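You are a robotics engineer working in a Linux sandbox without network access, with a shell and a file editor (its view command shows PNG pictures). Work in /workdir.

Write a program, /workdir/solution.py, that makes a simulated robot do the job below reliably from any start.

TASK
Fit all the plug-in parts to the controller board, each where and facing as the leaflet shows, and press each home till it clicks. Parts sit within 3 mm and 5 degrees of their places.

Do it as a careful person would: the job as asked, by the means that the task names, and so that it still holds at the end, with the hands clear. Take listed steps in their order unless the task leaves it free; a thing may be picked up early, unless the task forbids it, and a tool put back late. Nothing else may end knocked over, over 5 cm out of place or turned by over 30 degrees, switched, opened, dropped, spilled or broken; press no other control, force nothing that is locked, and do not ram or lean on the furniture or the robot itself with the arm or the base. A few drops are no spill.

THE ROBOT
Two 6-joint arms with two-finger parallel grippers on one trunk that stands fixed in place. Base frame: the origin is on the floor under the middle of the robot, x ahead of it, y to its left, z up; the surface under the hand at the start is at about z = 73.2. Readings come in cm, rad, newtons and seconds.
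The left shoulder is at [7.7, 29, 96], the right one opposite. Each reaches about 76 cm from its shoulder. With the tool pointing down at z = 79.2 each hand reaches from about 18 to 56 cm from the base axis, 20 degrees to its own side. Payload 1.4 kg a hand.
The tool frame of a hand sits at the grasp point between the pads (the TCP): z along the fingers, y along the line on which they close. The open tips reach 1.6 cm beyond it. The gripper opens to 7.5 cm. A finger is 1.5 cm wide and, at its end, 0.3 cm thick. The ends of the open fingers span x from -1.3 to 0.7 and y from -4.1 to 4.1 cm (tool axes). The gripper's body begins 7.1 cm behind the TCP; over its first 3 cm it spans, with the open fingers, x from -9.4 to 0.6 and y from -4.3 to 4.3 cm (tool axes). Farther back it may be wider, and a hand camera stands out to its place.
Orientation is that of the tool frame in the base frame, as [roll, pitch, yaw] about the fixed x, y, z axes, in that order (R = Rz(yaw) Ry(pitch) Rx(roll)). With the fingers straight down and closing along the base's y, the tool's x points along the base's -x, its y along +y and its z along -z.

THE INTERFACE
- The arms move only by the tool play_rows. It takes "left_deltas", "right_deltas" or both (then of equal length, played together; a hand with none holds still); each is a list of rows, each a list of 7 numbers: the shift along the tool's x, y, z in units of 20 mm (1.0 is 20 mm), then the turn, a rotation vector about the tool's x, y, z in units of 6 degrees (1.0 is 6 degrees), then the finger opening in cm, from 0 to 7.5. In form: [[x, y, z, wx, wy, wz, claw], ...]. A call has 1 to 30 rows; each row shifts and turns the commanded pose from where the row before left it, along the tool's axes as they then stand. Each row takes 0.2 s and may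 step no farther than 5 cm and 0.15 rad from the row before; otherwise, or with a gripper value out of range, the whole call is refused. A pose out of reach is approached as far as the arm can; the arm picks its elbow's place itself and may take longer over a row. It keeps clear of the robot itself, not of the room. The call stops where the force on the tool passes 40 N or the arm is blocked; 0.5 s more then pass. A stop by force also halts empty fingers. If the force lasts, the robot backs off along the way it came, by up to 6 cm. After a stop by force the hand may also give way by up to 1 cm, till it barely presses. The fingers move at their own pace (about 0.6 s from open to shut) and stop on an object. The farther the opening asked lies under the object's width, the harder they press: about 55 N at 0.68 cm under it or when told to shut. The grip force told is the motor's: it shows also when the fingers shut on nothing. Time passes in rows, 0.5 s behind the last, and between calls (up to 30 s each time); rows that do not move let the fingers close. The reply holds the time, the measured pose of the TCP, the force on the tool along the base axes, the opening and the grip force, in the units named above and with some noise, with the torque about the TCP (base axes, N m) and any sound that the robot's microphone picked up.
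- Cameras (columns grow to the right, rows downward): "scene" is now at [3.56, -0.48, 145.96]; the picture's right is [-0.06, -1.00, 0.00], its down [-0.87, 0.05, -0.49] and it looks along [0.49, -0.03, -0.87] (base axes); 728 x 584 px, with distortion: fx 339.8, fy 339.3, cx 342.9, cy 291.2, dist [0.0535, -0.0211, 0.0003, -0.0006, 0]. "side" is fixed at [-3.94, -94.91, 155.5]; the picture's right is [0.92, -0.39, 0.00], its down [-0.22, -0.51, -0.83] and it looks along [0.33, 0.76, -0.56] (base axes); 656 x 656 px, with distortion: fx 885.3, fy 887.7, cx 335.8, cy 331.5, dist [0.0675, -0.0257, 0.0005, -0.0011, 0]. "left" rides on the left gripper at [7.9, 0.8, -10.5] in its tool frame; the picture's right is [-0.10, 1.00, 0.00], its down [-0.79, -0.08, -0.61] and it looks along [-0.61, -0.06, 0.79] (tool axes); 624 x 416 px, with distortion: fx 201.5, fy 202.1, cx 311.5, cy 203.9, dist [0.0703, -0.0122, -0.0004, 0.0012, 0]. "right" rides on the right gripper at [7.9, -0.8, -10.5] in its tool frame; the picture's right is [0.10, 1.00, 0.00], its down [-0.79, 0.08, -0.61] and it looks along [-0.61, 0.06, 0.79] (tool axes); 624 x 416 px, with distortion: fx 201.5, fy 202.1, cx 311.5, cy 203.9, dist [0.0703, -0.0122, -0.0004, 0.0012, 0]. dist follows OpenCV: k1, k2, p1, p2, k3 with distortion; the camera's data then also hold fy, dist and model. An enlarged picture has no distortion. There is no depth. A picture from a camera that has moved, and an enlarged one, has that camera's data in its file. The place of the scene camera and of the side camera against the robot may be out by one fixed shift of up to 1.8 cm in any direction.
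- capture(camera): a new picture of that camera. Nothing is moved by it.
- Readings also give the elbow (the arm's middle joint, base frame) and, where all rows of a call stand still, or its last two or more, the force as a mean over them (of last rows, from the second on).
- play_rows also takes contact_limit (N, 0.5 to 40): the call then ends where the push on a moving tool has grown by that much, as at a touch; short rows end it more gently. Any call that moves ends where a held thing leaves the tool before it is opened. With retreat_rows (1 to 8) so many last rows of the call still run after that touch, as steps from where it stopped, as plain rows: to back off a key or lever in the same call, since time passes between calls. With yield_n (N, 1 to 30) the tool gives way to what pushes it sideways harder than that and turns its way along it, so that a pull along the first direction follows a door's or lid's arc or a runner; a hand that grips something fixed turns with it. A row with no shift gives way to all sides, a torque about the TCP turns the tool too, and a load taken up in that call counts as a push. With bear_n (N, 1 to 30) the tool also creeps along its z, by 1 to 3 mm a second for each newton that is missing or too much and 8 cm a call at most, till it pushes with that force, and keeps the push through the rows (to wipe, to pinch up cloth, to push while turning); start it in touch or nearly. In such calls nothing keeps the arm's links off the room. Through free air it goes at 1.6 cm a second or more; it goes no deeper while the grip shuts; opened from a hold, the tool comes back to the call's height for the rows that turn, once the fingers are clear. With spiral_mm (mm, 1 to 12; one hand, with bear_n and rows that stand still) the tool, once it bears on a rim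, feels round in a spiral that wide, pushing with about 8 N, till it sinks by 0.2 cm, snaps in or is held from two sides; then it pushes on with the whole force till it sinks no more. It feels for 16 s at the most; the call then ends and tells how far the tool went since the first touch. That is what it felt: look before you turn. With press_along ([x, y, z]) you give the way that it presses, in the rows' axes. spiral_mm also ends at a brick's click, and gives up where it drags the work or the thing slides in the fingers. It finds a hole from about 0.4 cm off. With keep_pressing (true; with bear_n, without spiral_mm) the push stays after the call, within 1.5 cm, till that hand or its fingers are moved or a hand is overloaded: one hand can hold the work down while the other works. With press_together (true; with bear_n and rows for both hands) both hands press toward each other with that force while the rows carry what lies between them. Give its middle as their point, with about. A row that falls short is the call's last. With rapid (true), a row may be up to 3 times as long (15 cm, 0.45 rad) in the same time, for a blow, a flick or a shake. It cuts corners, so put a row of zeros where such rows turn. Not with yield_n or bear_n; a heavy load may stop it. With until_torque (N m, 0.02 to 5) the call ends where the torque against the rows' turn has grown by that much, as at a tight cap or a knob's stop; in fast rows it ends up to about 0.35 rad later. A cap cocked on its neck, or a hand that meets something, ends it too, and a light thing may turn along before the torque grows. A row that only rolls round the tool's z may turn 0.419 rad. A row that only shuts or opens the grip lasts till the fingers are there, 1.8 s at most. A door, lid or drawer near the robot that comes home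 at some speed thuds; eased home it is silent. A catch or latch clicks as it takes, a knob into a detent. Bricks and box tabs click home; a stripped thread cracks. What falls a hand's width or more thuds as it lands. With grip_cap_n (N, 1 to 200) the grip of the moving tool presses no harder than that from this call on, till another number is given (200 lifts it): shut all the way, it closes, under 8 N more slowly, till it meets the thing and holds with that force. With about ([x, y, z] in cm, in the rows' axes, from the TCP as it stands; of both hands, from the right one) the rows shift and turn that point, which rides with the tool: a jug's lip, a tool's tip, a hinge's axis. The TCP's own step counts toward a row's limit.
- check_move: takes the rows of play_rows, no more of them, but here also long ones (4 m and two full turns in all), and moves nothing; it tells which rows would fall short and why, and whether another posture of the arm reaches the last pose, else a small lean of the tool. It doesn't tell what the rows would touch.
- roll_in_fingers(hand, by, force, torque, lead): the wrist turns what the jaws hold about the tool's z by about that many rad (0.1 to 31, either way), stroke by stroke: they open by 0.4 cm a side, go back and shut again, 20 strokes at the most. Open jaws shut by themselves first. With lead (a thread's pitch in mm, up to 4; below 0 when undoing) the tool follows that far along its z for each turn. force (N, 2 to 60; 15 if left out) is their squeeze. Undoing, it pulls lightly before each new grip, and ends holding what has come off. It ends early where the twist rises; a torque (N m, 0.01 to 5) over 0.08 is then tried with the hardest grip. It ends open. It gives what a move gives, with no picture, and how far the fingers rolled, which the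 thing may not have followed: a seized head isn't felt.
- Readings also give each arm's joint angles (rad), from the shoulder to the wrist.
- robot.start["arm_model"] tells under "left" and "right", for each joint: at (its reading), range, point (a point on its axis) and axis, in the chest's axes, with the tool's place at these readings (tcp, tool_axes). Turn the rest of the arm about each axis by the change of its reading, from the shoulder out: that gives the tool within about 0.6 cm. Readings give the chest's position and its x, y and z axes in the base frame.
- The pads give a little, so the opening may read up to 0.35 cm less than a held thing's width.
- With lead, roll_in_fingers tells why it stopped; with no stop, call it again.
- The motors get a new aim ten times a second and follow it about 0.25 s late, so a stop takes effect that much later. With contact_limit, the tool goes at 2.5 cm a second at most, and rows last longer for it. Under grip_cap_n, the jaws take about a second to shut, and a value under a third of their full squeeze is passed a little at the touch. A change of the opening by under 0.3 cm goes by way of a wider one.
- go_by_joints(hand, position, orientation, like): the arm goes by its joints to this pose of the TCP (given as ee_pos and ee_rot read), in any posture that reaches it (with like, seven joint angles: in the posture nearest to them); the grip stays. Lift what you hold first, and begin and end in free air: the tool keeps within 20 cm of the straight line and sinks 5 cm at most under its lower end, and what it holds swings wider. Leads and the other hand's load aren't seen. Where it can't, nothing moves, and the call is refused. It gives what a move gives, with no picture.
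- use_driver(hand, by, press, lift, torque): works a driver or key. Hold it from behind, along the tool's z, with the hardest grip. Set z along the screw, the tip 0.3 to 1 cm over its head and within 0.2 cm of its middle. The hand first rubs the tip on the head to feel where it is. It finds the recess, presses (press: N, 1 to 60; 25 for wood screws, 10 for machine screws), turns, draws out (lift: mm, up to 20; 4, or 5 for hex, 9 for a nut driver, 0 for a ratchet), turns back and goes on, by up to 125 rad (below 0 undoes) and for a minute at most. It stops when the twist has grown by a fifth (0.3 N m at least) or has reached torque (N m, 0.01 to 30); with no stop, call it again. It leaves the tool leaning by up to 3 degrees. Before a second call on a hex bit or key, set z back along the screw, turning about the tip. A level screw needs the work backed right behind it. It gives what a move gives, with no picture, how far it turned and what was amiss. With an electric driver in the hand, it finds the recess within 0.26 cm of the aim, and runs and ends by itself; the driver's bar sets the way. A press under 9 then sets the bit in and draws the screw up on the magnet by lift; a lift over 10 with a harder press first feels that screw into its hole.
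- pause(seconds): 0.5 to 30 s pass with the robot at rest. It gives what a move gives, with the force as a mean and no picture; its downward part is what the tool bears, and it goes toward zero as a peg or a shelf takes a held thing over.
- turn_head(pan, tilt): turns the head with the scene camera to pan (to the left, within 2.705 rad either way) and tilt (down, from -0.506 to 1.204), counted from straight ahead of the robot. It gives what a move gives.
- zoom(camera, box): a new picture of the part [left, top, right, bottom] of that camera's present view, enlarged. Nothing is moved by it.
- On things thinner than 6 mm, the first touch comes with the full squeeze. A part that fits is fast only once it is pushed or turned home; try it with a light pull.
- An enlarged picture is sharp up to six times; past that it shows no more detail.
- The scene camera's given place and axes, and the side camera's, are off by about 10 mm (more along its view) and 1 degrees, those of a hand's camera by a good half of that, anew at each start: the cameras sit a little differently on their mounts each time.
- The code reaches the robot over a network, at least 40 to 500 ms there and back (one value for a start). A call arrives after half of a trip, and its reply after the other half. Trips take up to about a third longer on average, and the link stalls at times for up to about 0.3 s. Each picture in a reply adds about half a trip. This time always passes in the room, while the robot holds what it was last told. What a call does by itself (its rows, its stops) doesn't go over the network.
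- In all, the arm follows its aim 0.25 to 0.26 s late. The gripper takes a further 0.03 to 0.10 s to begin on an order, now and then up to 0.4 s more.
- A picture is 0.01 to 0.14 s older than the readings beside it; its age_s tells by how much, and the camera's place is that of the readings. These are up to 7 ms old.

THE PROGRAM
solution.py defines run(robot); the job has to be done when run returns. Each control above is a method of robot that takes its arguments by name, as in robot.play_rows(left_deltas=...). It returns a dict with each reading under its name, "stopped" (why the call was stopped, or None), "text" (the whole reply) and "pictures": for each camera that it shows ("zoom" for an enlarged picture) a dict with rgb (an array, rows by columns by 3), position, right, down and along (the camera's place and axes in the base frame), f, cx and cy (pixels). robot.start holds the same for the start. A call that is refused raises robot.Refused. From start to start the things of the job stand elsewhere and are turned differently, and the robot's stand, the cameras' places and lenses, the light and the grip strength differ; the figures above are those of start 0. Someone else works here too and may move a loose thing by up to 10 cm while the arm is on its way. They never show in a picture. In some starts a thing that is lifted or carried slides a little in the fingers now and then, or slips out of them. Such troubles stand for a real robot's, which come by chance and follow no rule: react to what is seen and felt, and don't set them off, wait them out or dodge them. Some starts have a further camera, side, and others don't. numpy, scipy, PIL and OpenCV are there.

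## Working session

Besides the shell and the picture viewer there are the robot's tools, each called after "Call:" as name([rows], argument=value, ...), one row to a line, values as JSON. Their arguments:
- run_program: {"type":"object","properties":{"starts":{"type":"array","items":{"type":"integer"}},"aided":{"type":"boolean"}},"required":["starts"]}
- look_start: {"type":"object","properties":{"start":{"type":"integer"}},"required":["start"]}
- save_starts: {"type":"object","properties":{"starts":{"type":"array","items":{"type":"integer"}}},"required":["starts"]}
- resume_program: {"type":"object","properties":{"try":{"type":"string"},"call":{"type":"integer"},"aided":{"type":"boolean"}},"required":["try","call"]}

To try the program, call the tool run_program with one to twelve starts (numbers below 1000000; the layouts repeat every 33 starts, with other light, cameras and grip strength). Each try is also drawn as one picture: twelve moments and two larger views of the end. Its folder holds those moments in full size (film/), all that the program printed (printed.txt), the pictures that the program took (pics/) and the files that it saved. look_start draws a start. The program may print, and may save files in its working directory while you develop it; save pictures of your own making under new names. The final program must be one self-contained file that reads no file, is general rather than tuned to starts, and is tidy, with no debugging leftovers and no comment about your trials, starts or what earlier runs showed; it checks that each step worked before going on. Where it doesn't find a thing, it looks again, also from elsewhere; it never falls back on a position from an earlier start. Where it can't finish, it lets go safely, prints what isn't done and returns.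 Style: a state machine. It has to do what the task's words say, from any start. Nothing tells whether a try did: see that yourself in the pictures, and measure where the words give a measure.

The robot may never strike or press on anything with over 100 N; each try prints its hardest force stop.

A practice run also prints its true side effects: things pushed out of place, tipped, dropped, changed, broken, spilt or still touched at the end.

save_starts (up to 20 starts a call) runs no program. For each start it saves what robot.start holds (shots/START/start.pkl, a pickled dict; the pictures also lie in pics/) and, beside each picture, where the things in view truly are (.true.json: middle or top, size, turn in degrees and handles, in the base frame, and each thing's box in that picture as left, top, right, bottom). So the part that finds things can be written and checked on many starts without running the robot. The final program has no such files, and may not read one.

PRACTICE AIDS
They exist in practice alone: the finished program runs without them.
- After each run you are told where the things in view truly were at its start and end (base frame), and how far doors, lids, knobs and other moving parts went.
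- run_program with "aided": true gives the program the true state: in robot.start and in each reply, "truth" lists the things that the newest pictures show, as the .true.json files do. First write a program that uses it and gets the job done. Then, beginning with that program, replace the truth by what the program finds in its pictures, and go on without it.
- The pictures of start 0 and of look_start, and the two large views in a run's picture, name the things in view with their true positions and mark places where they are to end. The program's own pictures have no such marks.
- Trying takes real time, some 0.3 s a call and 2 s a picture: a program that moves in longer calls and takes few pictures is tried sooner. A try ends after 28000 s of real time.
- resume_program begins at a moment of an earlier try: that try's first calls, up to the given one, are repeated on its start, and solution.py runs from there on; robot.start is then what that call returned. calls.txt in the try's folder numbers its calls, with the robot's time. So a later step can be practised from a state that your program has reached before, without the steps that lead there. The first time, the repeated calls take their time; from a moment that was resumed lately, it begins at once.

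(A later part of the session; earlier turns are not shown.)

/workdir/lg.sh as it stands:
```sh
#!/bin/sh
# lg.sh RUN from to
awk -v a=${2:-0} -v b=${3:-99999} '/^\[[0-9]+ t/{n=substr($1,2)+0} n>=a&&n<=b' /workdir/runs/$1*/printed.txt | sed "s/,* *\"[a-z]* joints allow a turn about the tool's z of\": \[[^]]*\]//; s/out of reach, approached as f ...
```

```bash
cd /workdir && cat src/plan.py
```

```text
from finder import *

# ---------------------------------------------------------------- grasps

BACK_OFF = 4.5


class Grasps:
    """Ways to hold a part: the tool's pose G in the part's frame, the middle of the pads' contact there,
    the width held, how poor the hold is, and a family number shared by those that are turned alike."""

    def __init__(self, G, contact, width, cost, family):
        self.G, self.contact, self.width, self.cost, self.family = G, contact, width, cost, family

    def __len__(self):
        return len(self.G)

    def __getitem__(self, index):
        return Grasps(*(a[index] for a in (self.G, self.contact, self.width, self.cost, self.family)))

    def at(self, G):
        """This single grasp with the tool at another pose."""
        return Grasps(G[None], self.contact, self.width, self.cost, self.family)


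def placed_points(T, width, points):
    """The x, y and z of gripper points for each of several tool poses and openings."""
    T = T.astype(np.float32)
    spread = T[:, :3, 1:2] * np.asarray(width, np.float32).reshape(-1, 1, 1) / 2
    return (np.concatenate([T[:, :3, :3], spread], 2) @ points.T + T[:, :3, 3:]).transpose(1, 0, 2)


def tip_places(low, high, axis, R):
    """Places of the TCP for gripping a box along an axis with the tool turned by R, more and less deep."""
    lead = max((k for k in range(3) if k != axis), key=lambda k: abs(R[k, 2]))
    side, way = 3 - axis - lead, np.sign(R[lead, 2])
    corner = max(way * (R[lead, 0] * x + R[lead, 2] * TIP) for x in FINGER[0][1:3])
    pad = R[side] @ (-0.2, 0, TIP - 0.3)
    near = (low if way > 0 else high)[lead]
    extent = high[lead] - low[lead]
    depths = np.unique(np.minimum((0.5, 0.72, 1.0, 1.35), extent - 0.08)) if extent > 0.4 else np.array([extent, 0.5, 0.6])
    places = np.zeros((len(depths), 9, 3))
    places[..., axis] = (low[axis] + high[axis]) / 2
    places[..., lead] = near + way * (depths[:, None] - corner)
    places[..., side] = np.linspace(low[side] - 0.3, high[side] + 0.3, 9) - pad
    return places.reshape(-1, 3)


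@functools.lru_cache(None)
def grasps_of(kind):
    pad = np.array([(x, 0, z) for z in np.arange(TIP - 0.04, -0.3, -0.08) for x in np.arange(*finger_section(z)[:2], 0.08)])
    found = []
    for spans, axes in kind.grips:
        low, high = np.array(spans[::2]), np.array(spans[1::2])
        for axis, step, flip in itertools.product(axes, range(24), (-1, 1)):
            across = np.eye(3)[axis]
            R = tool_frame(rot(step * math.pi / 12 * across) @ ((0, 0, -1) if axis < 2 else (0, 1, 0)), flip * across)
            for place in tip_places(low, high, axis, R):
                touching = pad @ R.T + place
                touching = touching[np.all((touching > low) & (touching < high), axis=1)]
                area = len(touching) * 0.08 ** 2
                if area > 0.115:
                    found.append((pose(R, place), touching.mean(0), high[axis] - low[axis], 0.25 / min(area, 1.6),
                                  48 * axis + 2 * step + (flip > 0)))
    grasps = Grasps(*map(np.array, zip(*found)))
    x, y, z = placed_points(grasps.G, grasps.width + 0.1, np.vstack([TIP_POINTS, BODY_POINTS]))
    clear = np.ones(len(grasps), bool)
    for (x0, y0, z0), (x1, y1, z1) in zip(kind.model.lo, kind.model.hi):
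        if min(x1 - x0, y1 - y0) > 0.1:
            clear &= ~((x > x0) & (x < x1) & (y > y0) & (y < y1) & (z > z0) & (z < z1)).any(1)
    return grasps[clear]


def reach_costs(arm, T):
    """How awkward tool poses are for an arm, the way back from them included; infinite out of its reach."""
    behind = T @ pose(None, (0, 0, -BACK_OFF))
    margin = np.minimum(*(joint_margin(arm.solve(P) - arm.errors[OFFSET]) for P in (T, behind)))
    room = np.minimum(*(body_room(arm.hand, P) for P in (T, behind)))
    costs = 0.05 / np.maximum(margin, 0.02) + 35 * np.maximum(0.08 - margin, 0) + 0.8 * np.maximum(4 - room, 0)
    return np.where((margin > 0.012) & (room > 0.8), costs, np.inf)


def slants(T):
    """How far from upright a hand's camera looks at the fingertips, for each tool pose."""
    return np.arccos(np.clip(T[:, 2, :3] @ unit(CAMERA_PLACE - (0, 0, TIP)), -1, 1))


def clearance(relief, T, width, points, margin):
    """How high the lowest of some gripper points is above what lies within a margin of it, for each tool pose."""
    x, y, z = placed_points(T, width, points)
    return (z - relief.heights_at(x, y, margin)).min(1)


def opening_for(relief, T, width):
    """The widest opening around a part that there is room for."""
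    for spare in (2.0, 1.3, 1.0, 0.75):
        if clearance(relief, T[None], width + spare, TIP_POINTS, 0.3)[0] > -0.1:
            return min(width + spare, 7.5)
    return width + 0.5


# ---------------------------------------------------------------- passing a part from hand to hand

GIVER_SPARE, TAKER_SPARE = 0.6, 0.9
MEETING_TURNS = Rotation.random(4000, random_state=0).as_matrix()


def gripper_gaps(giver, taker, points):
    """For each pair of grasps: the gap between the giver's gripper and some points of the taker's."""
    T = (np.linalg.inv(giver.G)[:, None] @ taker.G).reshape(-1, 4, 4)
    held = np.repeat(giver.width, len(taker)).astype(np.float32)[:, None]
    swept = points.copy()
    swept[:, 1] += np.where(np.abs(points[:, 1]) > 0, points[:, 3] * TAKER_SPARE / 2, 0)
    x, y, z = placed_points(T, np.tile(taker.width, len(giver)), swept)
    beside = np.abs(y) - held / 2
    beside -= np.clip(beside, 0, GIVER_SPARE / 2)
    gaps = [hull.gap(x, beside, z) for hull in FINGER_HULLS[1][:1 if points is TIP_POINTS else 3]]
    if points is not TIP_POINTS:
        gaps += [hull.gap(x, y, z) for hull in BODY_HULLS]
    return np.min([gap.min(1) for gap in gaps], axis=0).reshape(len(giver), len(taker))


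def share_in_sight(model, watcher, holder):
    """How much of a part the camera of one grasp sees past the gripper of another."""
    V = inv(shifted(pose(tool_frame((-0.5, 0, 0.87), (0, 1, 0))), CAMERA_PLACE + (0, 0, -2))) @ inv(watcher.G[0])
    P = apply(V, (model.outline + model.centre) / 2)
    hulls = gripper_hulls(V @ holder.G[0], holder.width[0])
    return np.mean(np.min([hull.depths(place, P / P[:, 2:]) for hull, place in hulls], axis=0) > P[:, 2] - 1.5)


# ---------------------------------------------------------------- what to do next with a part

class Plan:
    """An arm, its grasp, and what it does with the part then: "fit", "put" or "pass" it, with the part at the pose T."""

    def __init__(self, cost=np.inf, arm=None, grasp=None, action=None, T=None, taker=None, taken=None):
        self.cost, self.arm, self.grasp, self.action, self.T = cost, arm, grasp, action, T
        self.taker, self.taken = taker, taken


def cheapest(plans):
    return min(plans, key=lambda plan: plan.cost, default=Plan())


class Planner:
    """Finds the easiest way of bringing a part to one of its seats, or just out of the way if it isn't due."""

    PUTTING, PASSING = 2.0, 3.0

    def __init__(self, arms, bench, part, others, seats, due):
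        self.arms, self.bench, self.part, self.seats, self.due = arms, bench, part, seats, due
        self.relief = bench.relief.with_things(others)
        self.seat_relief = self.relief if due else bench.relief
        self.grasps = grasps_of(part.kind)
        self.fitting = {arm: self.fit_costs(arm, self.grasps).min(0) for arm in arms}
        self.stages, self.rests, self.meetings = {}, {}, {}

    def costs(self, arm, grasps, T, relief=None):
        """How awkward each grasp is for an arm with the part at the pose T; infinite where it can't be had."""
        relief = relief or self.relief
        tools, costs = T @ grasps.G, np.full(len(grasps), np.inf)
        k = np.flatnonzero((tools[:, 2, 2] < -0.55) & (np.abs(tools[:, 2, 1]) < 0.66))
        costs[k] = grasps.cost[k] + reach_costs(arm, tools[k])
        k = k[np.isfinite(costs[k])]
        k = k[clearance(relief, tools[k], grasps.width[k], BODY_POINTS, 0.8) > 0.4]
        tools, (x, y, z) = tools[k], placed_points(tools[k], grasps.width[k], TIP_POINTS)
        gaps = [(z - relief.heights_at(x, y, margin)).min(1) for margin in (0.1, 0.3, 0.6)]
        found = costs[k] + 0.8 * np.arccos(-np.maximum(tools[:, 2, 2], -1)) ** 2 + 1.2 * (slants(tools) - 0.82) ** 2
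        found += np.where(gaps[0] > -0.03, 0, np.where(gaps[0] > -0.25, 4, np.inf)) + 1.2 * (gaps[1] < -0.03) + 0.3 * (gaps[2] < -0.03)
        found += 0.1 * np.linalg.norm((grasps.contact[k] - self.part.model.centre) @ T[:2, :3].T, axis=1)
        found += 2.5 * sum(grasps.family[k] == family for hand, family in self.part.failures if hand is arm)
        costs[:] = np.inf
        costs[k] = found
        return costs

    def fit_costs(self, arm, grasps):
        """The costs of pressing the part into each of its seats."""
        off_centre = np.linalg.norm(grasps.contact[:, :2] - self.part.kind.feet.mean(0)[:2], axis=1)
        edge_on = (np.abs(grasps.G[:, 1, 1]) > 0.7) * (not self.part.kind.stands)
        extra = 0.4 * off_centre + 0.6 * np.maximum(off_centre - 1, 0) + 0.3 * edge_on + 1.0 * np.arccos(np.clip(-grasps.G[:, 2, 2], -1, 1)) ** 2
        extra += 50 * np.maximum(slants(grasps.G) - 0.9, 0) ** 2 + 6.0 * (grasps.width < 0.3) + 4 * np.maximum(grasps.cost - 0.6, 0)
        return np.array([self.costs(arm, grasps, shifted(seat, (0, 0, -0.25)), self.seat_relief) + extra for seat in self.seats])

    def free_places(self, R):
        """Poses in which the part, tilted by R and turned about the upright, lies free on the table."""
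        model, bench = self.part.model, self.bench
        free = cv2.distanceTransform((self.relief.heights < bench.table + 0.05).astype(np.uint8), cv2.DIST_L2, 3)
        free = Relief(free * Relief.CELL)
        front = max(bench.board.T[0, 3] - 18.5, 17.5)
        middles = apply(bench.board.T, np.pad(grid((-30, -16), (31, 16), 2.0).reshape(-1, 2), ((0, 0), (0, 1))))
        middles[:, 2] = bench.table - ((model.corners - model.centre) @ R[2]).min()
        body = np.vstack([(model.outline - model.centre) * (share, 1, 1) for share in (0, 0.33, 0.67, 1)])
        places = []
        for yaw in np.arange(8) * math.pi / 4:
            turn = rz(yaw) @ R
            spots = middles[:, None] + body @ turn.T
            room = np.where(spots[..., 0] > front, free.at(spots), 0).min(1)
            for arm in self.arms:
                away = np.linalg.norm(middles[:, :2] - (31, 4 * SIDE[arm.hand]), axis=1)
                costs = np.where(room > 1.0, 2.0 / np.clip(room, 1, 5) + 0.03 * away, np.inf)
                costs += 0.2 * (middles[:, 1] * SIDE[arm.hand] < 0)
                for _ in range(2):
                    k = costs.argmin()
                    if np.isfinite(costs[k]):
                        places.append((costs[k], pose(turn, middles[k] - turn @ model.centre)))
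                    costs = np.where(np.linalg.norm(middles - middles[k], axis=1) < 9, np.inf, costs)
        return places

    def stages_for(self, rest):
        """Free places for one way of resting, each with its grasps' costs and the cost of going on from there."""
        if rest not in self.stages:
            self.stages[rest] = []
            for cost, T in self.free_places(self.part.kind.rests[rest]):
                costs = {arm: self.costs(arm, self.grasps, T) for arm in self.arms}
                onward = 12.0
                for arm, other in (self.arms, self.arms[::-1]):
                    passing = costs[arm].min() + self.PASSING + 1 + min(self.fitting[other].min(), self.PUTTING + 4)
                    onward = min(onward, (costs[arm] + self.fitting[arm]).min(), passing if rest else np.inf)
                self.stages[rest].append((T, costs, self.PUTTING + cost + onward))
        return self.stages[rest]

    def usable_rests(self, T):
        """The ways of resting to consider for a part that lay or lies at the pose T."""
        kind = self.part.kind
        nearest = int(np.argmax([rest[2] @ T[2, :3] for rest in kind.rests]))
        flattest = 1 + int(np.argmin([np.ptp(kind.model.corners @ rest[2]) for rest in kind.rests[1:]]))
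        return {0, nearest} if kind.stands else {nearest or flattest, flattest}

    def put_costs(self, arm, grasps, rests):
        """For each grasp the least cost of putting the part down and going on, and the pose in which it does so."""
        stages = [stage for rest in rests for stage in self.stages_for(rest)]
        if not stages:
            return np.full(len(grasps), np.inf), [None] * len(grasps)
        costs = np.array([(known[arm] if grasps is self.grasps else self.costs(arm, grasps, shifted(T, (0, 0, 0.25)))) + onward
                          for T, known, onward in stages])
        return costs.min(0), [stages[k][0] for k in costs.argmin(0)]

    def meeting(self, giver, given, taker, taken):
        """The cost of the best pose of the part for passing it between two grasps, and that pose."""
        key = giver.hand, given.family[0], taken.family[0]
        if key not in self.meetings:
            model, found = self.part.model, [(np.inf, None)]
            for middle in ((31, 0, 13), (37, 0, 13), (32, 0, 19), (39, 0, 19), (36, 0, 25)):
                T = np.tile(np.eye(4), (len(MEETING_TURNS), 1, 1))
                T[:, :3, :3] = MEETING_TURNS
                T[:, :3, 3] = middle - MEETING_TURNS @ model.centre + (0, 0, self.bench.table)
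                A, B = T @ given.G[0], T @ taken.G[0]
                k = np.flatnonzero(((A - B)[:, 1] @ (*-WRIST_TO_TCP, 1)) * SIDE[giver.hand] > 13)
                costs = reach_costs(giver, A[k]) + reach_costs(taker, B[k]) + 0.08 * (middle[2] - 13)
                for i in np.argsort(costs)[:20]:
                    P = apply(T[k[i]], model.outline)
                    room = clearance(self.relief, np.array([A[k[i]], B[k[i]]]), 5.0, BODY_POINTS, 2.0).min()
                    if min(room, (P[:, 2] - self.relief.at(P, 2.0)).min()) > 2.5:
                        found.append((costs[i], T[k[i]]))
                        break
            self.meetings[key] = min(found, key=lambda f: f[0])
        return self.meetings[key]

    def passing(self, giver, grasps, before, taker, after, limit):
        """The best plan under a limit that passes the part on, given the costs before and after for each grasp."""
        def families(grasps, costs):
            groups = [np.flatnonzero((grasps.family == f) & np.isfinite(costs)) for f in np.unique(grasps.family[np.isfinite(costs)])]
            return [(costs[k].min(), grasps[k], costs[k]) for k in groups]

        pairs = [(a[0] + b[0] + self.PASSING, a[1:], b[1:]) for a in families(grasps, before) for b in families(self.grasps, after)
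                 if a[1].G[0, :3, 2] @ b[1].G[0, :3, 2] < 0.6]
        best = Plan(limit)
        for least, (given, cost_given), (taken, cost_taken) in sorted(pairs, key=lambda p: p[0])[:400]:
            if least + 0.4 > best.cost:
                break
            if gripper_gaps(given[:1], taken[:1], BODY_POINTS)[0, 0] < -0.8:
                continue
            gaps = gripper_gaps(given, taken, TIP_POINTS)
            costs = np.where(gaps > 0.03, 30 * np.maximum(0.35 - gaps, 0) + 3 * np.maximum(0.7 - gaps, 0), np.inf) + cost_given[:, None] + cost_taken
            i, j = np.unravel_index(costs.argmin(), costs.shape)
            a, b, cost = given[[i]], taken[[j]], costs[i, j] + self.PASSING
            room = gripper_gaps(a, b, BODY_POINTS)[0, 0]
            cost += 0.8 * max(2.5 - room, 0) + 2.5 * self.part.failures.count((a.family[0], b.family[0]))
            if cost + 0.3 > best.cost or room < 0.8:
                continue
            awkward, T = self.meeting(giver, a, taker, b)
            cost += awkward + 3.0 * (1 - share_in_sight(self.part.model, b, a))
            if cost < best.cost:
                best = Plan(cost, giver, a, "pass", T, taker, b)
        return best if best.arm else Plan()

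    def plan(self, starts, lay):
        """The best plan. starts holds arms, grasps and the costs of getting them; lay is how the part last lay."""
        plans = []
        for arm, grasps, before in starts if self.due else ():
            costs = self.fit_costs(arm, grasps) + before
            seat, k = np.unravel_index(costs.argmin(), costs.shape)
            plans.append(Plan(costs[seat, k], arm, grasps[[k]], "fit", self.seats[seat]))
        least = min(before.min() for _, _, before in starts) + min(costs.min() for costs in self.fitting.values())
        if cheapest(plans).cost < least + 3.0:
            return cheapest(plans)
        rests = self.usable_rests(lay)
        for arm, grasps, before in starts:
            costs, places = self.put_costs(arm, grasps, rests)
            k = np.argmin(costs + before)
            plans.append(Plan(costs[k] + before[k], arm, grasps[[k]], "put", places[k]))
        for arm, grasps, before in starts:
            taker = self.arms[arm is self.arms[0]]
            after = self.put_costs(taker, self.grasps, rests)[0]
            after = np.minimum(after, self.fitting[taker]) if self.due else after
            plans.append(self.passing(arm, grasps, before, taker, after, cheapest(plans).cost))
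        return cheapest(plans)

    def pick_up(self, bias=None):
        """The best plan from where the part lies; bias(arm, grasps) gives further costs."""
        T = self.part.T
        return self.plan([(arm, self.grasps, self.costs(arm, self.grasps, T) + (bias(arm, self.grasps) if bias else 0))
                          for arm in self.arms], T)

    def snatch(self):
        """The best plan that grips the part across whichever way there is room, to set it down in the open."""
        T, model = self.part.T, self.part.model
        points, found = apply(T, model.points(*model.edge_points(0.35)[:2])), []
        low, high = points[:, 2].min(), points[:, 2].max()
        leans, rolls = (-0.45, -0.22, 0, 0.25, 0.5, 0.68, 0.82), (0, -0.25, 0.25, -0.45, 0.45)
        for yaw, lean, roll in itertools.product(np.arange(24) * math.pi / 12, leans, rolls):
            R = rz(yaw) @ rx(roll) @ ry(math.pi - lean)
            for aside in (-0.6, -0.3, 0.0, 0.3, 0.6):
                tip = self.part.middle + aside * rz(yaw)[:, 0]
                across = points[np.abs((points - tip) @ rz(yaw)[:, 0]) < 1.6] @ R[:, 1]
                width = np.ptp(across)
                drop = (width + 1) / 2 * abs(math.sin(roll))
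                tip[2] = max(low + 0.08 + drop, high - 1.3 - drop) + 0.54 * abs(math.sin(lean))
                tip += R[:, 1] * ((across.max() + across.min()) / 2 - tip @ R[:, 1])
                if width < 6.5 and (roll == 0 or tip[2] + drop < high - 0.3):
                    found.append((inv(T) @ pose(R, tip - R @ (-0.09, 0, TIP)), model.centre, width,
                                  1.5 * abs(aside) + width + abs(lean) + 5 * abs(roll), 144 + round(12 * yaw / math.pi)))
        plans, grasps = [], Grasps(*map(np.array, zip(*found)))
        for arm in self.arms:
            costs = self.costs(arm, grasps, T)
            grasp = grasps[[costs.argmin()]]
            plans += [Plan(costs.min() + cost + self.costs(arm, grasp, place)[0], arm, grasp, "drop", place)
                      for cost, place in self.free_places(T[:3, :3])]
        return cheapest(plans)

    def set_down(self, arm, grasp):
        """The best plan that sets a held part down, however it then lies."""
        plans = []
        for lean in (0.0, 0.4):
            for cost, place in self.free_places(ry(math.pi - lean) @ grasp.G[0, :3, :3].T):
                tool = place @ grasp.G
                place = shifted(place, (0, 0, max(0.1 - clearance(self.relief, tool, grasp.width, TIP_POINTS, 0.1)[0], 0)))
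                plans.append(Plan(cost + self.costs(arm, grasp, place)[0], arm, grasp, "drop", place))
        return cheapest(plans)

    def carry_on(self, arm, grasp, lay):
        """The best plan for the part in an arm's grasp."""
        return self.plan([(arm, grasp, np.zeros(1))], lay)


# ---------------------------------------------------------------- the way out for a part that is stuck in the board

class WayOut:
    """The easiest ways between the sockets to the board's edge, in the board's frame."""

    CELL, LOW, HIGH = 0.2, np.array([-14.0, -11.0]), np.array([14.0, 11.0])
    MOVES = [(i, j) for i in (-1, 0, 1) for j in (-1, 0, 1) if i or j]

    def __init__(self, relief, board, size):
        spots = grid(self.LOW, self.HIGH, self.CELL).transpose(1, 0, 2)
        heights = relief.at(apply(board, np.pad(spots, ((0, 0), (0, 0), (0, 1)))), 0.1) - board[2, 3]
        room = cv2.distanceTransform((heights < 0.2).astype(np.uint8), cv2.DIST_L2, 5) * self.CELL
        below = np.linalg.norm(spots[:, :, None] - STANDOFFS, axis=3).min(2)
        toll = 1 + 25 * np.maximum(1.35 - room, 0) ** 2 + 25 * np.maximum(1.8 - below, 0) ** 2
        self.costs = np.where((np.abs(spots) - BOARD.hi[0, :2]).max(2) > size + 0.6, 0.0, 1e6)
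        for _ in range(150):
            for move in self.MOVES:
                self.costs = np.minimum(self.costs, np.roll(self.costs, move, (0, 1)) + toll * math.hypot(*move))

    def heading(self, point):
        """The way to go from a point."""
        start = cell = np.clip(((point[:2] - self.LOW) / self.CELL).round().astype(int), 6, np.array(self.costs.shape) - 7)
        for _ in range(5):
            if self.costs[tuple(cell)] > 0:
                cell = cell + min(self.MOVES, key=lambda move: self.costs[tuple(cell + move)])
        return unit(np.append(cell - start + 0.01 * point[:2] / (9, 6), 0))
```

```bash
cd /workdir && cat src/things.py src/dev.py
```

```text
from vision import *

# ---------------------------------------------------------------- the board and its parts
# Axes of the board and of a fitted part: x to the right, y to the back, z up.
# The board's origin is the middle of its top; a part's is the middle of its pins' ends.

BOARD_HEIGHT = 2.06
DRIVER_PLACES = (-4.5, -1.5, 1.5, 4.5)


def box(x, y, width, depth, z0, z1, material, weight=1.0):
    return x - width / 2, x + width / 2, y - depth / 2, y + depth / 2, z0, z1, material, weight


def socket(x, y, width, depth, height, slot_width, slot_depth, material):
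    wall_x, wall_y = (width - slot_width) / 2, (depth - slot_depth) / 2
    return ([box(x, y + s * (depth - wall_y) / 2, width, wall_y, 0, height, material) for s in (-1, 1)] +
            [box(x + s * (width - wall_x) / 2, y, wall_x, slot_depth, 0, height, material) for s in (-1, 1)])


def board_model():
    boxes = [box(0, 0, 18.0, 12.28, -0.16, 0, "pcb"), box(0, -0.25, 20.9, 14.8, -BOARD_HEIGHT, -1.26, "steel", 0)]
    for s in (-1, 1):
        boxes += [box(11.6 * s, -0.25, 2.3, 2.4, -BOARD_HEIGHT, -1.7, "steel", 0),
                  box(11.75 * s, -0.25, 0.9, 0.9, -1.7, -1.35, "silver", 0), box(7.0 * s, 3.62, 1.41, 1.41, 0, 1.16, "white")]
        boxes += socket(-5.0, -0.374 + 0.888 * s, 5.07, 0.548, 0.79, 4.77, 0.17, "white")
    for x, colour in zip(DRIVER_PLACES, ("blue", "blue", "blue", "purple")):
        for s, material in ((-1, "red"), (1, colour)):
            boxes += socket(x + 0.638 * s, 3.62, 0.544, 2.256, 0.785, 0.19, 1.89, material)
    boxes.append(box(0.8, -0.27, 1.72, 2.3, 0, 1.06, "white"))
    boxes += socket(5.805, -0.366, 2.8, 0.64, 1.34, 2.53, 0.26, "white")
    for x, width, material in ((-6.6, 2.366, "green"), (-3.41, 1.859, "orange"), (-0.505, 1.343, "grey")):
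        boxes += socket(x, -4.576, width, 1.027, 1.064, width - 0.342, 0.685, material)
    for x in (3.0, 6.407):
        boxes += socket(x, -4.566, 1.865, 0.526, 0.86, 1.55, 0.21, "white") + [box(x, -4.566, 0.3, 0.21, 0, 0.86, "white")]
    return Model(boxes)


def driver_model(colour):
    boxes = [box(0, 0, 1.515, 2.03, 0.86, 1.015, colour), (-0.7575, -0.425, -1.015, 1.015, 1.015, 1.15, "red"),
             box(0.15, 0, 1.1, 1.38, 1.015, 1.34, colour)]
    boxes += [box(0.15 + 0.2465 * i, 0, 0.114, 1.38, 1.34, 2.32, colour) for i in range(-2, 3)]
    for s, material in ((-1, "red"), (1, "black")):
        boxes.append(box(0.635 * s, 0, 0.25, 2.03, 0.61, 0.86, material))
        boxes += [box(0.635 * s, 0.254 * (i - 3.5), 0.064, 0.064, 0, 0.61, "gold", 0.4) for i in range(8)]
    return Model(boxes)


def processor_model():
    boxes = [box(0, 0, 5.1, 2.11, 0.87, 1.03, "blue"), (-2.01, 0.78, -0.83, 0.83, 1.03, 1.79, "silver"),
             (1.12, 2.44, -0.8, 0.8, 1.03, 1.22, "white")]
    for s in (-1, 1):
        boxes.append(box(0, 0.889 * s, 4.85, 0.25, 0.62, 0.87, "black"))
        boxes += [box(0.254 * (i - 9), 0.889 * s, 0.064, 0.064, 0, 0.62, "gold", 0.3) for i in range(19)]
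    return Model(boxes)


def relay_model():
    return Model([box(0, 0, 1.53, 2.25, 0.92, 3.4, "yellow"), box(0, 0.735, 1.35, 0.543, 3.3, 3.404, "black"),
                  box(0, -0.63, 0.5, 0.08, 0, 0.92, "gold", 0.5)] +
                 [box(0.407 * s, 0.59, 0.08, 0.467, 0, 0.92, "gold", 0.5) for s in (-1, 1)])


def card_model():
    return Model([box(0, 0, 2.4, 0.206, 0, 3.2, "black"), (-1.045, 1.045, -0.107, 0, 1.35, 3.09, "white")])


def plug_model(poles, colour):
    boxes = [box(0, 0, 0.5 * poles + 0.09, 1.48, 0.79, 2.05, colour), box(0, 0.14, 0.5 * poles - 0.06, 0.61, 0, 0.79, colour)]
    for x in 0.5 * (np.arange(poles) - (poles - 1) / 2):
        boxes += [box(x, 0.332, 0.345, 0.52, 2.0, 2.054, "black"), box(x, -0.74, 0.3, 0.04, 1.43, 1.72, "silver", 0.1)]
    return Model(boxes)


def fuse_model(colour):
    return Model([box(0, 0, 1.87, 0.39, 0.68, 1.8, colour), box(0, 0, 1.9, 0.48, 1.8, 1.93, colour)] +
                 [box(0.48 * s, 0, 0.51, 0.065, 0, 0.68, "silver") for s in (-1, 1)])


def bridge_model():
    boxes = [box(0, 0, 15.4, 4.35, 2.77, 3.12, "orange")]
    for s in (-1, 1):
        boxes += [box(7.0 * s, 0, 1.3, 2.15, 0.92, 2.77, "orange"), box(7.0 * s, 0, 0.5, 0.5, 0, 0.92, "orange", 0.3),
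                  box(2.61 * s, 0, 3.93, 3.93, 3.12, 4.08, "black")]
    return Model(boxes)


def resting_turns(model):
    """The turns that lay a model on each side on which it can lie."""
    volumes = (model.hi - model.lo).prod(1)
    middle = volumes @ (model.lo + model.hi) / 2 / volumes.sum()
    planes = ConvexHull(model.corners).equations
    gaps = -(planes[:, :3] @ middle + planes[:, 3])
    downs = [np.array([0.0, 0.0, -1.0])]
    for k in np.argsort(gaps):
        down = planes[k, :3]
        if (gaps[k] * planes[:, :3] @ down - gaps).max() < 1e-6 and max(down @ d for d in downs) < 0.98:
            downs.append(down)
    return [tool_frame(-down, np.eye(3)[1 if abs(down[1]) < 0.7 else 2]).T for down in downs]


class Kind:
    """A kind of part: its shape, how deep it goes into its socket and where it may be gripped.

    A grip is a box (x0, x1, y0, y1, z0, z1) and the axes along which the fingers may close on it.
    give is about how far it sinks into its socket under a light push."""

    def __init__(self, name, model, depth, grips, reversible=False, give=0.07):
        self.name, self.model, self.depth, self.grips = name, model, depth, grips
        self.reversible, self.give = reversible, give
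        areas = np.sort(model.hi - model.lo, axis=1)[:, 1:].prod(1)
        shares = np.bincount(model.material, areas) / areas.sum()
        self.colour = shares.argmax()
        self.shares = {m: share for m, share in enumerate(shares) if share > 0.07}
        self.drab = np.ptp(COLOURS[self.colour]) < 20
        self.rests = resting_turns(model)
        self.feet = model.corners[model.corners[:, 2] < 0.01]
        self.stands = np.ptp(self.feet[:, 1]) > 0.55


def driver_kind(colour):
    return Kind(colour + " driver", driver_model(colour), 0.61,
                [((-0.4, 0.7, -0.69, 0.69, 1.15, 2.32), (0, 1)), ((-0.7575, 0.7575, -1.015, 1.015, 0.55, 1.1), (0, 1))])


def plug_kind(poles, colour):
    half = 0.25 * poles + 0.045
    return Kind(colour + " plug", plug_model(poles, colour), 0.8, [((-half, half, -0.74, 0.74, 0.79, 2.05), (0, 1))])


def fuse_kind(colour):
    return Kind(colour + " fuse", fuse_model(colour), 0.68, [((-0.95, 0.95, -0.24, 0.24, 0.68, 1.93), (0, 1))], True)


BOARD = board_model()
STANDOFFS = np.array([(8.5 * s, 5.65 * t) for s in (-1, 1) for t in (-1, 1)])
KINDS = {kind.name: kind for kind in (
    driver_kind("blue"), driver_kind("purple"),
    Kind("processor", processor_model(), 0.62,
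         [((-2.01, 0.78, -0.83, 0.83, 1.03, 1.79), (1,)), ((-2.0, 2.0, -1.055, 1.055, 0.55, 1.03), (1,)),
          ((-2.55, 2.55, -1.055, 1.055, 0.85, 1.05), (0,))]),
    Kind("relay", relay_model(), 0.92, [((-0.765, 0.765, -1.125, 1.125, 0.92, 3.4), (0, 1))]),
    Kind("card", card_model(), 1.15, [((-1.2, 1.2, -0.107, 0.107, 0.0, 3.2), (0, 1))], give=0.35),
    plug_kind(4, "green"), plug_kind(3, "orange"), plug_kind(2, "grey"), fuse_kind("red"), fuse_kind("green"),
    Kind("bridge", bridge_model(), 0.92,
         [((-5.2, 5.2, -2.175, 2.175, 2.77, 3.12), (1,))] +
         [((x - 1.965, x + 1.965, -1.965, 1.965, low, 4.08), (axis,)) for x in (-2.61, 2.61) for low, axis in ((3.12, 1), (2.77, 2))],
         True, give=0.18))}

# The leaflet's steps in their order: the place's name, the part, and where its origin ends on the board.
STEPS = (
    ("X", "blue driver", (-4.5, 3.62, 0.175)), ("Y", "blue driver", (-1.5, 3.62, 0.175)),
    ("Z", "blue driver", (1.5, 3.62, 0.175)), ("E", "purple driver", (4.5, 3.62, 0.175)),
    ("CPU", "processor", (-5.0, -0.374, 0.17)), ("HEAT", "relay", (0.8, -0.32, 0.14)),
    ("CARD", "card", (5.805, -0.366, 0.19)), ("POWER", "green plug", (-6.6, -4.716, 0.26)),
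    ("BED", "orange plug", (-3.41, -4.716, 0.26)), ("FAN", "grey plug", (-0.505, -4.716, 0.26)),
    ("10 A", "red fuse", (3.0, -4.566, 0.18)), ("30 A", "green fuse", (6.407, -4.566, 0.18)),
    ("posts", "bridge", (0.0, 3.62, 0.24)))


def board_with(steps):
    """The board's model with the parts of these steps in their places, less their pins."""
    boxes = list(BOARD.boxes)
    for _, name, place in steps:
        boxes += [(*(np.array(b[:6]) + np.repeat(place, 2)), *b[6:]) for b in KINDS[name].model.boxes if b[5] > KINDS[name].depth]
    return Model(boxes)


# ---------------------------------------------------------------- the gripper (tool axes)

TIP = 1.6
# Sections through a finger: z, the least and the greatest x, and its thickness behind the pad.
FINGER = ((1.6, -0.63, 0.45, 0.3), (0.0, -1.94, 0.5, 0.51), (-1.4, -3.2, 0.54, 0.74), (-3.5, -5.5, 0.6, 1.6),
          (-4.6, -9.4, 0.65, 2.4), (-5.7, -9.4, 0.7, 2.6))
# The outline of a finger as the hand's own camera sees it.
FINGER_OUTLINE = np.array([(-2.41, 0, -0.7), (-1.94, 0, 0), (-1.43, 0, 0.6), (-0.61, 0, 1.58), (0.32, 0, 1.6),
                           (0.4, 0.13, 1.6), (0.4, 0.24, 1.6), (0.45, 0.3, 1.39), (0.5, 0.51, 0),
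                           (0.54, 0.74, -1.38), (0.6, 1.59, -3.5)])


class Hull:
    """The convex hull of some points, grown by a margin."""

    def __init__(self, points, margin=0.0):
        planes = np.unique(ConvexHull(points).equations.round(4), axis=0)
        self.normals, self.levels = planes[:, :3], margin - planes[:, 3]

    def depths(self, C, rays):
        room = self.levels - self.normals @ inv(C)[:3, 3]
        rate = rays @ C[:3, :3] @ self.normals.T
        reach = room / np.where(np.abs(rate) < 1e-9, 1e-9, rate)
        near, far = np.where(rate < 0, reach, 0).max(1), np.where(rate >= 0, reach, np.inf).min(1)
        return np.where(near < far, near, np.inf)

    def gap(self, x, y, z):
        """About how far points lie outside."""
        gap = -np.inf
        for (a, b, c), level in zip(self.normals.tolist(), self.levels.tolist()):
            gap = np.maximum(gap, a * x + b * y + c * z - level)
        return gap


def finger_hulls(side):
    corners = [[(x, side * y, z) for x in (x0, x1) for y in (0, thick)] for z, x0, x1, thick in FINGER]
    return [Hull(sum(corners[:3], []), 0.04), Hull(sum(corners[2:4], []), 0.1), Hull(sum(corners[3:], []), 0.1)]


def finger_section(z):
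    """A finger's least and greatest x and its thickness at z."""
    table = np.array(FINGER)[::-1]
    return [np.interp(z, table[:, 0], table[:, k]) for k in (1, 2, 3)]


def finger_points(levels, spacing):
    """Points on both fingers, as x, y, z and the side (-1 or 1) to which they move with the opening."""
    points = []
    for z in levels:
        x0, x1, thick = finger_section(z)
        points += [(x, side * y, z, side) for x in np.linspace(x0, x1, int((x1 - x0) / spacing) + 2)
                   for y in (0, thick) for side in (-1, 1)]
    return np.array(points, np.float32)


def ring(x, z, radius):
    return np.array([(x + radius * math.cos(a), radius * math.sin(a), z) for a in np.arange(8) * math.pi / 4])


FINGER_HULLS = {side: finger_hulls(side) for side in (-1, 1)}
PALM = np.array([(x, y, z) for x in np.linspace(-9.4, 0.7, 7) for y in np.linspace(-4.5, 4.5, 6) for z in (-5.7, -8.5)])
WRIST = np.vstack([ring(-4.4, -12, 2.9), ring(-4.4, -16.5, 4.5), ring(-4.4, -21, 4.5)])
CAMERA_BLOCK = np.vstack([(6.7, -2.2, -13.2) + CORNERS * (3.0, 4.4, 3.2), [(3.5, -1.5, -9.5), (3.5, 1.5, -9.5)]])
BODY_HULLS = [Hull(points, 0.1) for points in (PALM, WRIST, CAMERA_BLOCK)]
TIP_POINTS = finger_points((1.6, 1.25, 0.8, 0.3, -0.4, -1.4), 0.42)
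BODY_POINTS = np.vstack([finger_points((-2.4, -3.5, -4.6), 1.6),
                         np.pad(np.vstack([PALM, WRIST, CAMERA_BLOCK]), ((0, 0), (0, 1)))]).astype(np.float32)
CAMERA_PLACE = np.array([7.9, 0.0, -10.5])


def gripper_hulls(T, width):
    """The hulls of a gripper at a pose, each with its own pose."""
    return [(hull, T) for hull in BODY_HULLS] + [(hull, T @ pose(None, (0, side * width / 2, 0)))
                                                 for side in (-1, 1) for hull in FINGER_HULLS[side]]
"""Development wrapper: logs states, plans and looks; may limit the steps."""
import os,sys,time,pickle,traceback
import job,moves
from job import *
np.set_printoptions(precision=2,suppress=True,linewidth=200)
class Spy:
    def __init__(s,r): s.r=r;s.n=0;s.start=r.start;s.Refused=r.Refused;s.t=0;s.real={};s.truth=None
    def __getattr__(s,k):
        f=getattr(s.r,k)
        def g(**a):
            t0=time.time();rep=f(**a);s.n+=1;s.t=rep.get('t',s.t);s.truth=rep.get('truth') or s.truth;s.real[k]=s.real.get(k,0)+time.time()-t0
            if rep.get('stopped') or rep.get('heard'): print('   #%d'%s.n,k,'STOP',str(rep.get('stopped'))[:90],'HEARD',rep.get('heard'))
            extra=[x for x in rep if x not in KNOWN and not x.startswith(('left_','right_')) and 'times' not in x and 'allow a turn' not in x and 'stopped in' not in x]
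            if k=='check_move': print('   #%d check'%s.n,rep['text'][:120])
            elif extra: print('   #%d extra'%s.n,{x:rep[x] for x in extra})
            return rep
        return g
KNOWN={'truth','stops so far','stopped','text','t','chest position','chest axes','head pan, tilt','pictures','taken','heard'}
def gs(g):
    f=int(g.family[0]);ph=(f%48//2)*15;ph-=360*(ph>180)
    return '%s%+d%s tip%s'%('xyz?'[f//48],ph,'-+'[f%2],apply(g.G[0],[-.09,0,1.6]).round(2).tolist())
def ps(p):
    if not np.isfinite(p.cost): return 'NONE'
    return '%.1f %s %s %s'%(p.cost,p.arm.hand[0],gs(p.grasp),p.action)+(' > '+gs(p.taken)+' gap %.2f %.1f'%tuple(gripper_gaps(p.grasp,p.taken,P)[0,0] for P in (TIP_POINTS,BODY_POINTS)) if p.action=='pass' else '')+(' %s'%(p.T[:3,3].round()) if p.action!='fit' else '')
def pe(a,b,c=np.zeros(3)):
    e=pose_error(a,b,c);return '%s %s'%(np.degrees(e[:3]).round(1),e[3:])
LOG=[]
def wrap_fn(owner,name,after,before=None):
    f=getattr(owner,name)
    def g(*a,**k):
        pre=before(*a,**k) if before else None
        r=f(*a,**k);after(r,pre,*a,**k);return r
    g.__name__=name;setattr(owner,name,g)
def main(robot,skip=(),clear=True,only_clear=False,limit=2400):
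    cv2.setNumThreads(1)
    spy=Spy(robot);J=Job(spy);J.given_up=set(skip);t0=time.time();c0=time.process_time()
    if not clear:
        for p in J.loose: p.moves=6
    def look(r,pre,arm,*a,**k):
        r.n=spy.n;LOG.append(dict(n=spy.n,hand=arm.hand,camera=arm.camera(),mount=arm.camera_on_tool(),width=arm.width,gains=arm.gains,state=J.now,kind=J.part and J.part.kind.name,T=J.part and J.part.T,C=J.hold and J.hold.C,grasp=J.hold and J.hold.grasp,seen=J.seen,seat=J.plan and J.plan.T,fitted=list(J.fitted),others=[(p.kind.name,p.T) for p in J.others(J.part)]))
    wrap_fn(Arm,'look',look)
    def see(r,pre,h,p): print('   #%d hold %.2f w%.2f'%(spy.n,h.support,h.arm.width),pe(h.arm.camera_on_tool()@h.C,h.arm.camera_on_tool()@pre,h.grasp.contact[0]));LOG[-1]['C2']=h.C
    wrap_fn(Hold,'see',see,lambda h,p:h.C)
    def loc(r,pre,arm,part,*a): print('   #%d locate %.2f'%(spy.n,part.score),None if r is None else pe(r,part.T,part.model.centre));LOG[-1]['found']=r
    wrap_fn(job,'locate',loc)
    def bd(r,pre,m,p,C,place,reach): print('   #%d board %.2f'%(spy.n,r.support),pe(r.T,C,place));LOG[-1]['board']=r.T
    wrap_fn(job,'board_in',bd)
    def force(arm): return np.array(arm.reply.get(arm.hand+'_mean force',arm.reply[arm.hand+'_force'])).round()
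    shift=[np.zeros(3)]
    def true_off(mid):
        if not spy.truth: return ''
        t=min(spy.truth,key=lambda t:np.linalg.norm(np.array(t['centre'])-mid));return np.array(t['centre']),t
    def ps_in(r,pre,p,C,h,reach): print('   #%d passed %.2f'%(spy.n,r.support),pe(r.T,C,h.part.model.centre));LOG[-1]['got']=r.T
    wrap_fn(job,'passed_in',ps_in)
    def off(p,*a,**k):
        h=J.hold;r=inv(J.seen)@h.T;raw=inv(J.seen)@h.arm.camera()@h.C;tr='';m=J.part.model.centre
        if spy.truth:
            c,t=true_off(apply(h.T,m));d=apply(inv(J.plan.T),c+shift[0])-apply(raw,m);way=inv(J.seen)[:3,:3]@h.arm.camera()[:3,:3]@h.sight_line
            tr='true-raw %s e~%.2f'%(d,d[2]/way[2])
        print('      off' if p is None else '      TOUCH %.2f'%p,r[:3,3]-[0,0,J.part.kind.depth],np.degrees(rotvec(r)).round(1),'F',force(h.arm),'e %.2f'%h.error,tr)
    wrap_fn(Job,'sight',lambda r,pre,J,reach:(reach>.5) and off(None));wrap_fn(Hold,'touches',off)
    wrap_fn(Job,'plan_pick',lambda r,pre,*a:print('   plan',ps(r)))
    wrap_fn(Planner,'carry_on',lambda r,pre,*a:print('   next',ps(r)))
    wrap_fn(Arm,'reach',lambda r,pre,arm,goal,within=np.inf,**k:within<9 and print('   reach %d calls'%(spy.n-pre),(inv(goal)@arm.tool)[:3,3]),lambda *a,**k:spy.n)
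    wrap_fn(Arm,'creep',lambda r,pre,*a:a[2]>3 and print('   creep',r,spy.n-pre),lambda *a:spy.n)
    wrap_fn(Arm,'find_fingers',lambda r,pre,*a:print('   fingers',r))
    wrap_fn(Calibration,'add',lambda r,pre,c,arm,p,got:print('   #%d cal %.2f'%(spy.n,got.support),pre),lambda c,arm,p,got:pe(got.T,inv(arm.camera())@c.board,BOARD.centre))
    def pushed(r,pre,arm,q,point,F,*a):
        if J.now=='loosen': print('   stroke',apply(inv(J.bench.board.T),arm.tool@[0,0,1.2,1]if 0 else apply(arm.tool,[0,0,1.2])),'yaw %.0f'%np.degrees(np.arctan2(arm.tool[1,1],arm.tool[0,1])),'w',arm.width,'tq',arm.reply[arm.hand+'_wrist_torque'][2])
        if J.now=='press': print('   push',F[2],force(arm),'z %.2f'%arm.tool[2,3],arm.sounds)
    wrap_fn(Arm,'push',pushed)
    TRACE=[]
    wrap_fn(Arm,'hear',lambda r,pre,arm,rep:TRACE.append(dict(n=spy.n,hand=arm.hand,tool=arm.tool,q=arm.joints,aim=arm.aim-arm.stance.read,w=arm.width,claw=arm.claw,F=force(arm),state=J.now,seen=J.seen,board=J.bench and J.bench.board.T)))
    def near(r,pre,*a,**k):
        if J.now in('nestle','verify'): LOG[-1]['got']=r.T
        if J.now=='nestle': print('   #%d near %.2f'%(spy.n,r.support),'dz %.2f'%clearance(J.planner.relief,J.plan.arm.tool[None],J.plan.arm.claw,TIP_POINTS,0.0)[0])
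    wrap_fn(job,'find_near',near)
    wrap_fn(job,'at_height',lambda r,pre,*a:J.now=='nestle' and print('      tip',apply(inv(r)@J.plan.arm.tool,[-.09,0,1.6]),'slid',(r-a[1])[:3,3]))
    state=J.begin
    try:
        while state is not None and spy.t<limit:
            J.now=state.__name__
            if J.now=='approach' and only_clear and J.due: break
            print('[%d t%.0f r%.0f] %s'%(spy.n,spy.t,time.time()-t0,J.now),J.part.kind.name if J.part and J.now!='choose' else '')
            try: state=state()
            except Trouble as e: print('TROUBLE',e);TR.append('%d:%s'%(spy.n,e));state=J.recover
            if J.now=='calibrate' and 'truth' in robot.start:
                import json;n=int(os.getcwd().split('start')[-1]);c=[t for t in json.load(open('/workdir/shots/%d/pics/000_scene.true.json'%(n%33)))['things'] if 'card' in t['name']][0]['centre']
                shift[0]=J.bench.board.T[:3,3]-[c[0]-7.3,c[1]-29,75.26];print('   frame',shift[0],np.degrees(np.arctan2(J.bench.board.T[1,0],J.bench.board.T[0,0])))
            if J.now=='find_parts' and spy.n<45:
                for p in J.loose: print('   ',p.kind.name,None if p.T is None else '%s tilt %.0f yaw %.0f score %.2f'%(p.middle.round(1),np.degrees(np.arccos(np.clip(p.T[2,2],-1,1))),np.degrees(np.arctan2(p.T[1,0],p.T[0,0])),p.score))
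    except Exception: traceback.print_exc(file=sys.stdout)
    if J.bench: J.bench.view=None
    pickle.dump(dict(trace=TRACE,log=LOG,bench=J.bench,errors=[a.errors for a in J.arms]),open('log.pkl','wb'))
    print('\n'*3+'real %.0f cpu %.0f sim %.0f calls %d'%(time.time()-t0,time.process_time()-c0,spy.t,spy.n),{k:round(v) for k,v in spy.real.items()},'fitted',sorted(J.fitted),TR)
TR=[]
```

```bash
cd /workdir && ./lg.sh 033_start37 25 80 200; cat tr.py view.py
```

```text
[29 t56 r45] find_parts 
    blue driver [35.2  1.3 74.3] tilt 0 yaw 40 score 1.12
    blue driver [38.1 33.3 74.2] tilt 104 yaw -120 score 1.45
    blue driver [59.4  2.4 74.3] tilt 180 yaw 128 score 1.06
    purple driver [41.8 -2.4 75.2] tilt 0 yaw -96 score 1.22
    processor [64.5 33.  74.1] tilt 1 yaw 87 score 1.19
    relay [39.3 12.9 73.9] tilt 90 yaw 3 score 1.68
    card [54.7 27.8 75.2] tilt 0 yaw -91 score 1.30
    green plug [56.6 -8.9 74.2] tilt 0 yaw -63 score 1.47
    orange plug [33.4 -7.3 74.2] tilt 0 yaw -20 score 1.49
    grey plug [ 41.4 -14.8  74.2] tilt 0 yaw -62 score 1.40
    red fuse [ 33.8 -18.7  73.4] tilt 88 yaw -156 score 1.81
    green fuse [54.4  5.7 74.2] tilt 88 yaw 102 score 1.29
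    bridge [ 57.1 -22.1  75.2] tilt 2 yaw 100 score 1.36
[29 t56 r65] approach green fuse
   plan 17.3 l x+60+ tip[0.0, -0.11, 0.56] put [31.  6. 73.]
   #31 locate 0.93 [-1.1  1.1 -1.1] [ 0.13  0.13 -0.01]
   plan 17.3 l x+60+ tip[0.0, -0.11, 0.56] put [31.  6. 73.]
[31 t75 r75] straddle green fuse
   reach 4 calls [-0.14 -0.01 -0.11]
[35 t83 r78] nestle green fuse
   creep True 2
   #40 near 0.35 dz 0.11
      tip [ 0.08 -0.12  0.3 ] slid [-0.1  -0.01  0.06]
   reach 1 calls [-0.05  0.02  0.04]
   creep True 3
   #47 near 0.32 dz 0.41
TROUBLE the fingers don't get round the green fuse
[47 t94 r85] recover green fuse
[50 t101 r87] look_around green fuse
[59 t102 r96] find_parts green fuse
[59 t102 r97] approach green fuse
   plan 22.3 l x+60+ tip[0.0, -0.11, 0.56] put [31.  6. 73.]
   #61 locate 1.07 [-1.2 -0.8  4.5] [ 0.09  0.21 -0.05]
   plan 19.1 l x+75+ tip[0.0, 0.02, 0.87] put [32.  8. 73.]
[61 t112 r104] straddle green fuse
   reach 4 calls [-0.28  0.01  0.02]
[65 t121 r107] nestle green fuse
   creep False 6
   #74 near 0.59 dz 0.07
      tip [-0.02 -0.07  0.59] slid [-0. -0.  0.]
   reach 1 calls [-0.16 -0.11  0.06]
   creep True 0
   #78 near 0.60 dz 0.07
      tip [ 0.05 -0.06  0.58] slid [ 0.  0. -0.]
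   reach 1 calls [-0.28 -0.12 -0.04]
   creep True 5
   #87 near 0.55 dz 0.07
      tip [ 0.06 -0.06  0.49] slid [-0.01 -0.    0.01]
   reach 2 calls [-0.16 -0.04 -0.08]
   creep False 6
   #98 near 0.62 dz 0.08
      tip [ 0.01 -0.07  0.58] slid [-0.01 -0.    0.01]
   reach 1 calls [-0.1   0.01  0.21]
TROUBLE the fingers don't get round the green fuse
"""tr.py RUN from to: fingertip place per call, in the frame of the last seen pose (or the board's with b)"""
from loc import *
run,L,log=opened(sys.argv[1]);np.set_printoptions(precision=2,suppress=True,linewidth=200)
for e in L['trace']:
    if int(sys.argv[2])<=e['n']<=int(sys.argv[3]):
        V=inv(e['board'] if sys.argv[4:] or e['seen'] is None else e['seen'])
        print(e['n'],e['hand'][0],e['state'],apply(V@e['tool'],[-.09,0,1.6]),'z',(V@e['tool'])[:3,2],'w',e['w'],'F',e['F'],'aim',(e['aim']*1000).round().astype(int))
"""view.py run out.jpg size cols n1 n2 ... : overlays of hand pictures (prefix r: raw, w: whole)"""
import sys;sys.path.insert(0,'/workdir/src')
from devlib import *
import job
from job import *
run=glob.glob('/workdir/runs/%s*'%sys.argv[1])[0];size=int(sys.argv[3]);cols=int(sys.argv[4])
L=pickle.load(open(run+'/log.pkl','rb'));log={e['n']:e for e in L['log']}
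def picture_of(run,n):
    F=sorted((f for f in glob.glob(run+'/pics/*.png') if not os.path.basename(f).startswith('000')),key=lambda f:int(os.path.basename(f).split('_')[0]))
    calls=[l.split()[:4] for l in open(run+'/calls.txt')]
    ns=[int(c[0].strip('.:')) for c in calls if len(c)>1 and any(w.startswith(('zoom','capture')) for w in c[1:])]
    return load(F[ns.index(n)])
if __name__=='__main__':
    ims=[]
    for a in sys.argv[5:]:
        n=int(a.lstrip('rw'));e=log[n];p=picture_of(run,n);items=[]
        if e['kind']:
            m=KINDS[e['kind']].model
            if 'C2' in e: items.append((m,e['C2']))
            elif e.get('found') is not None: items.append((m,inv(e['camera'])@e['found']))
            elif e.get('got') is not None: items.append((m,e['got']))
            elif e['T'] is not None: items.append((m,inv(e['camera'])@e['T']))
        if 'w' in a or not items: lo=np.zeros(2,int);hi=p.size
        else:
            uv=p.project(apply(items[0][1],m.outline));c=(uv.min(0)+uv.max(0))/2;h=np.ptp(uv,axis=0).max()*0.85
            lo=np.clip(c-h,0,p.size-60).astype(int);hi=np.clip(c+h,lo+60,p.size).astype(int)
        if 'board' in e: items.append((board_with([STEPS[k] for k in e['fitted']]),e['board']))
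        s=size/max(hi-lo)
        im=cv2.resize(p.rgb[lo[1]:hi[1],lo[0]:hi[0],::-1],None,fx=s,fy=s,interpolation=cv2.INTER_CUBIC)
        hulls=gripper_hulls(inv(e['mount']),e['width']);p.blockers=hulls[:1]+hulls[3:]
        if 'r' not in a:
            for k,(m,C) in enumerate(items):
                E=Edges(m,p,C,3);p.blockers.append((m,C))
                for q in (p.project(apply(C,E.P))-lo+.5)*s-.5: cv2.circle(im,(int(q[0]*16),int(q[1]*16)),12,[(0,255,255),(255,0,255)][k],-1,cv2.LINE_AA,4)
        ims.append(im)
    montage(ims,cols,'/workdir/tmp/'+sys.argv[2],sys.argv[5:])
```

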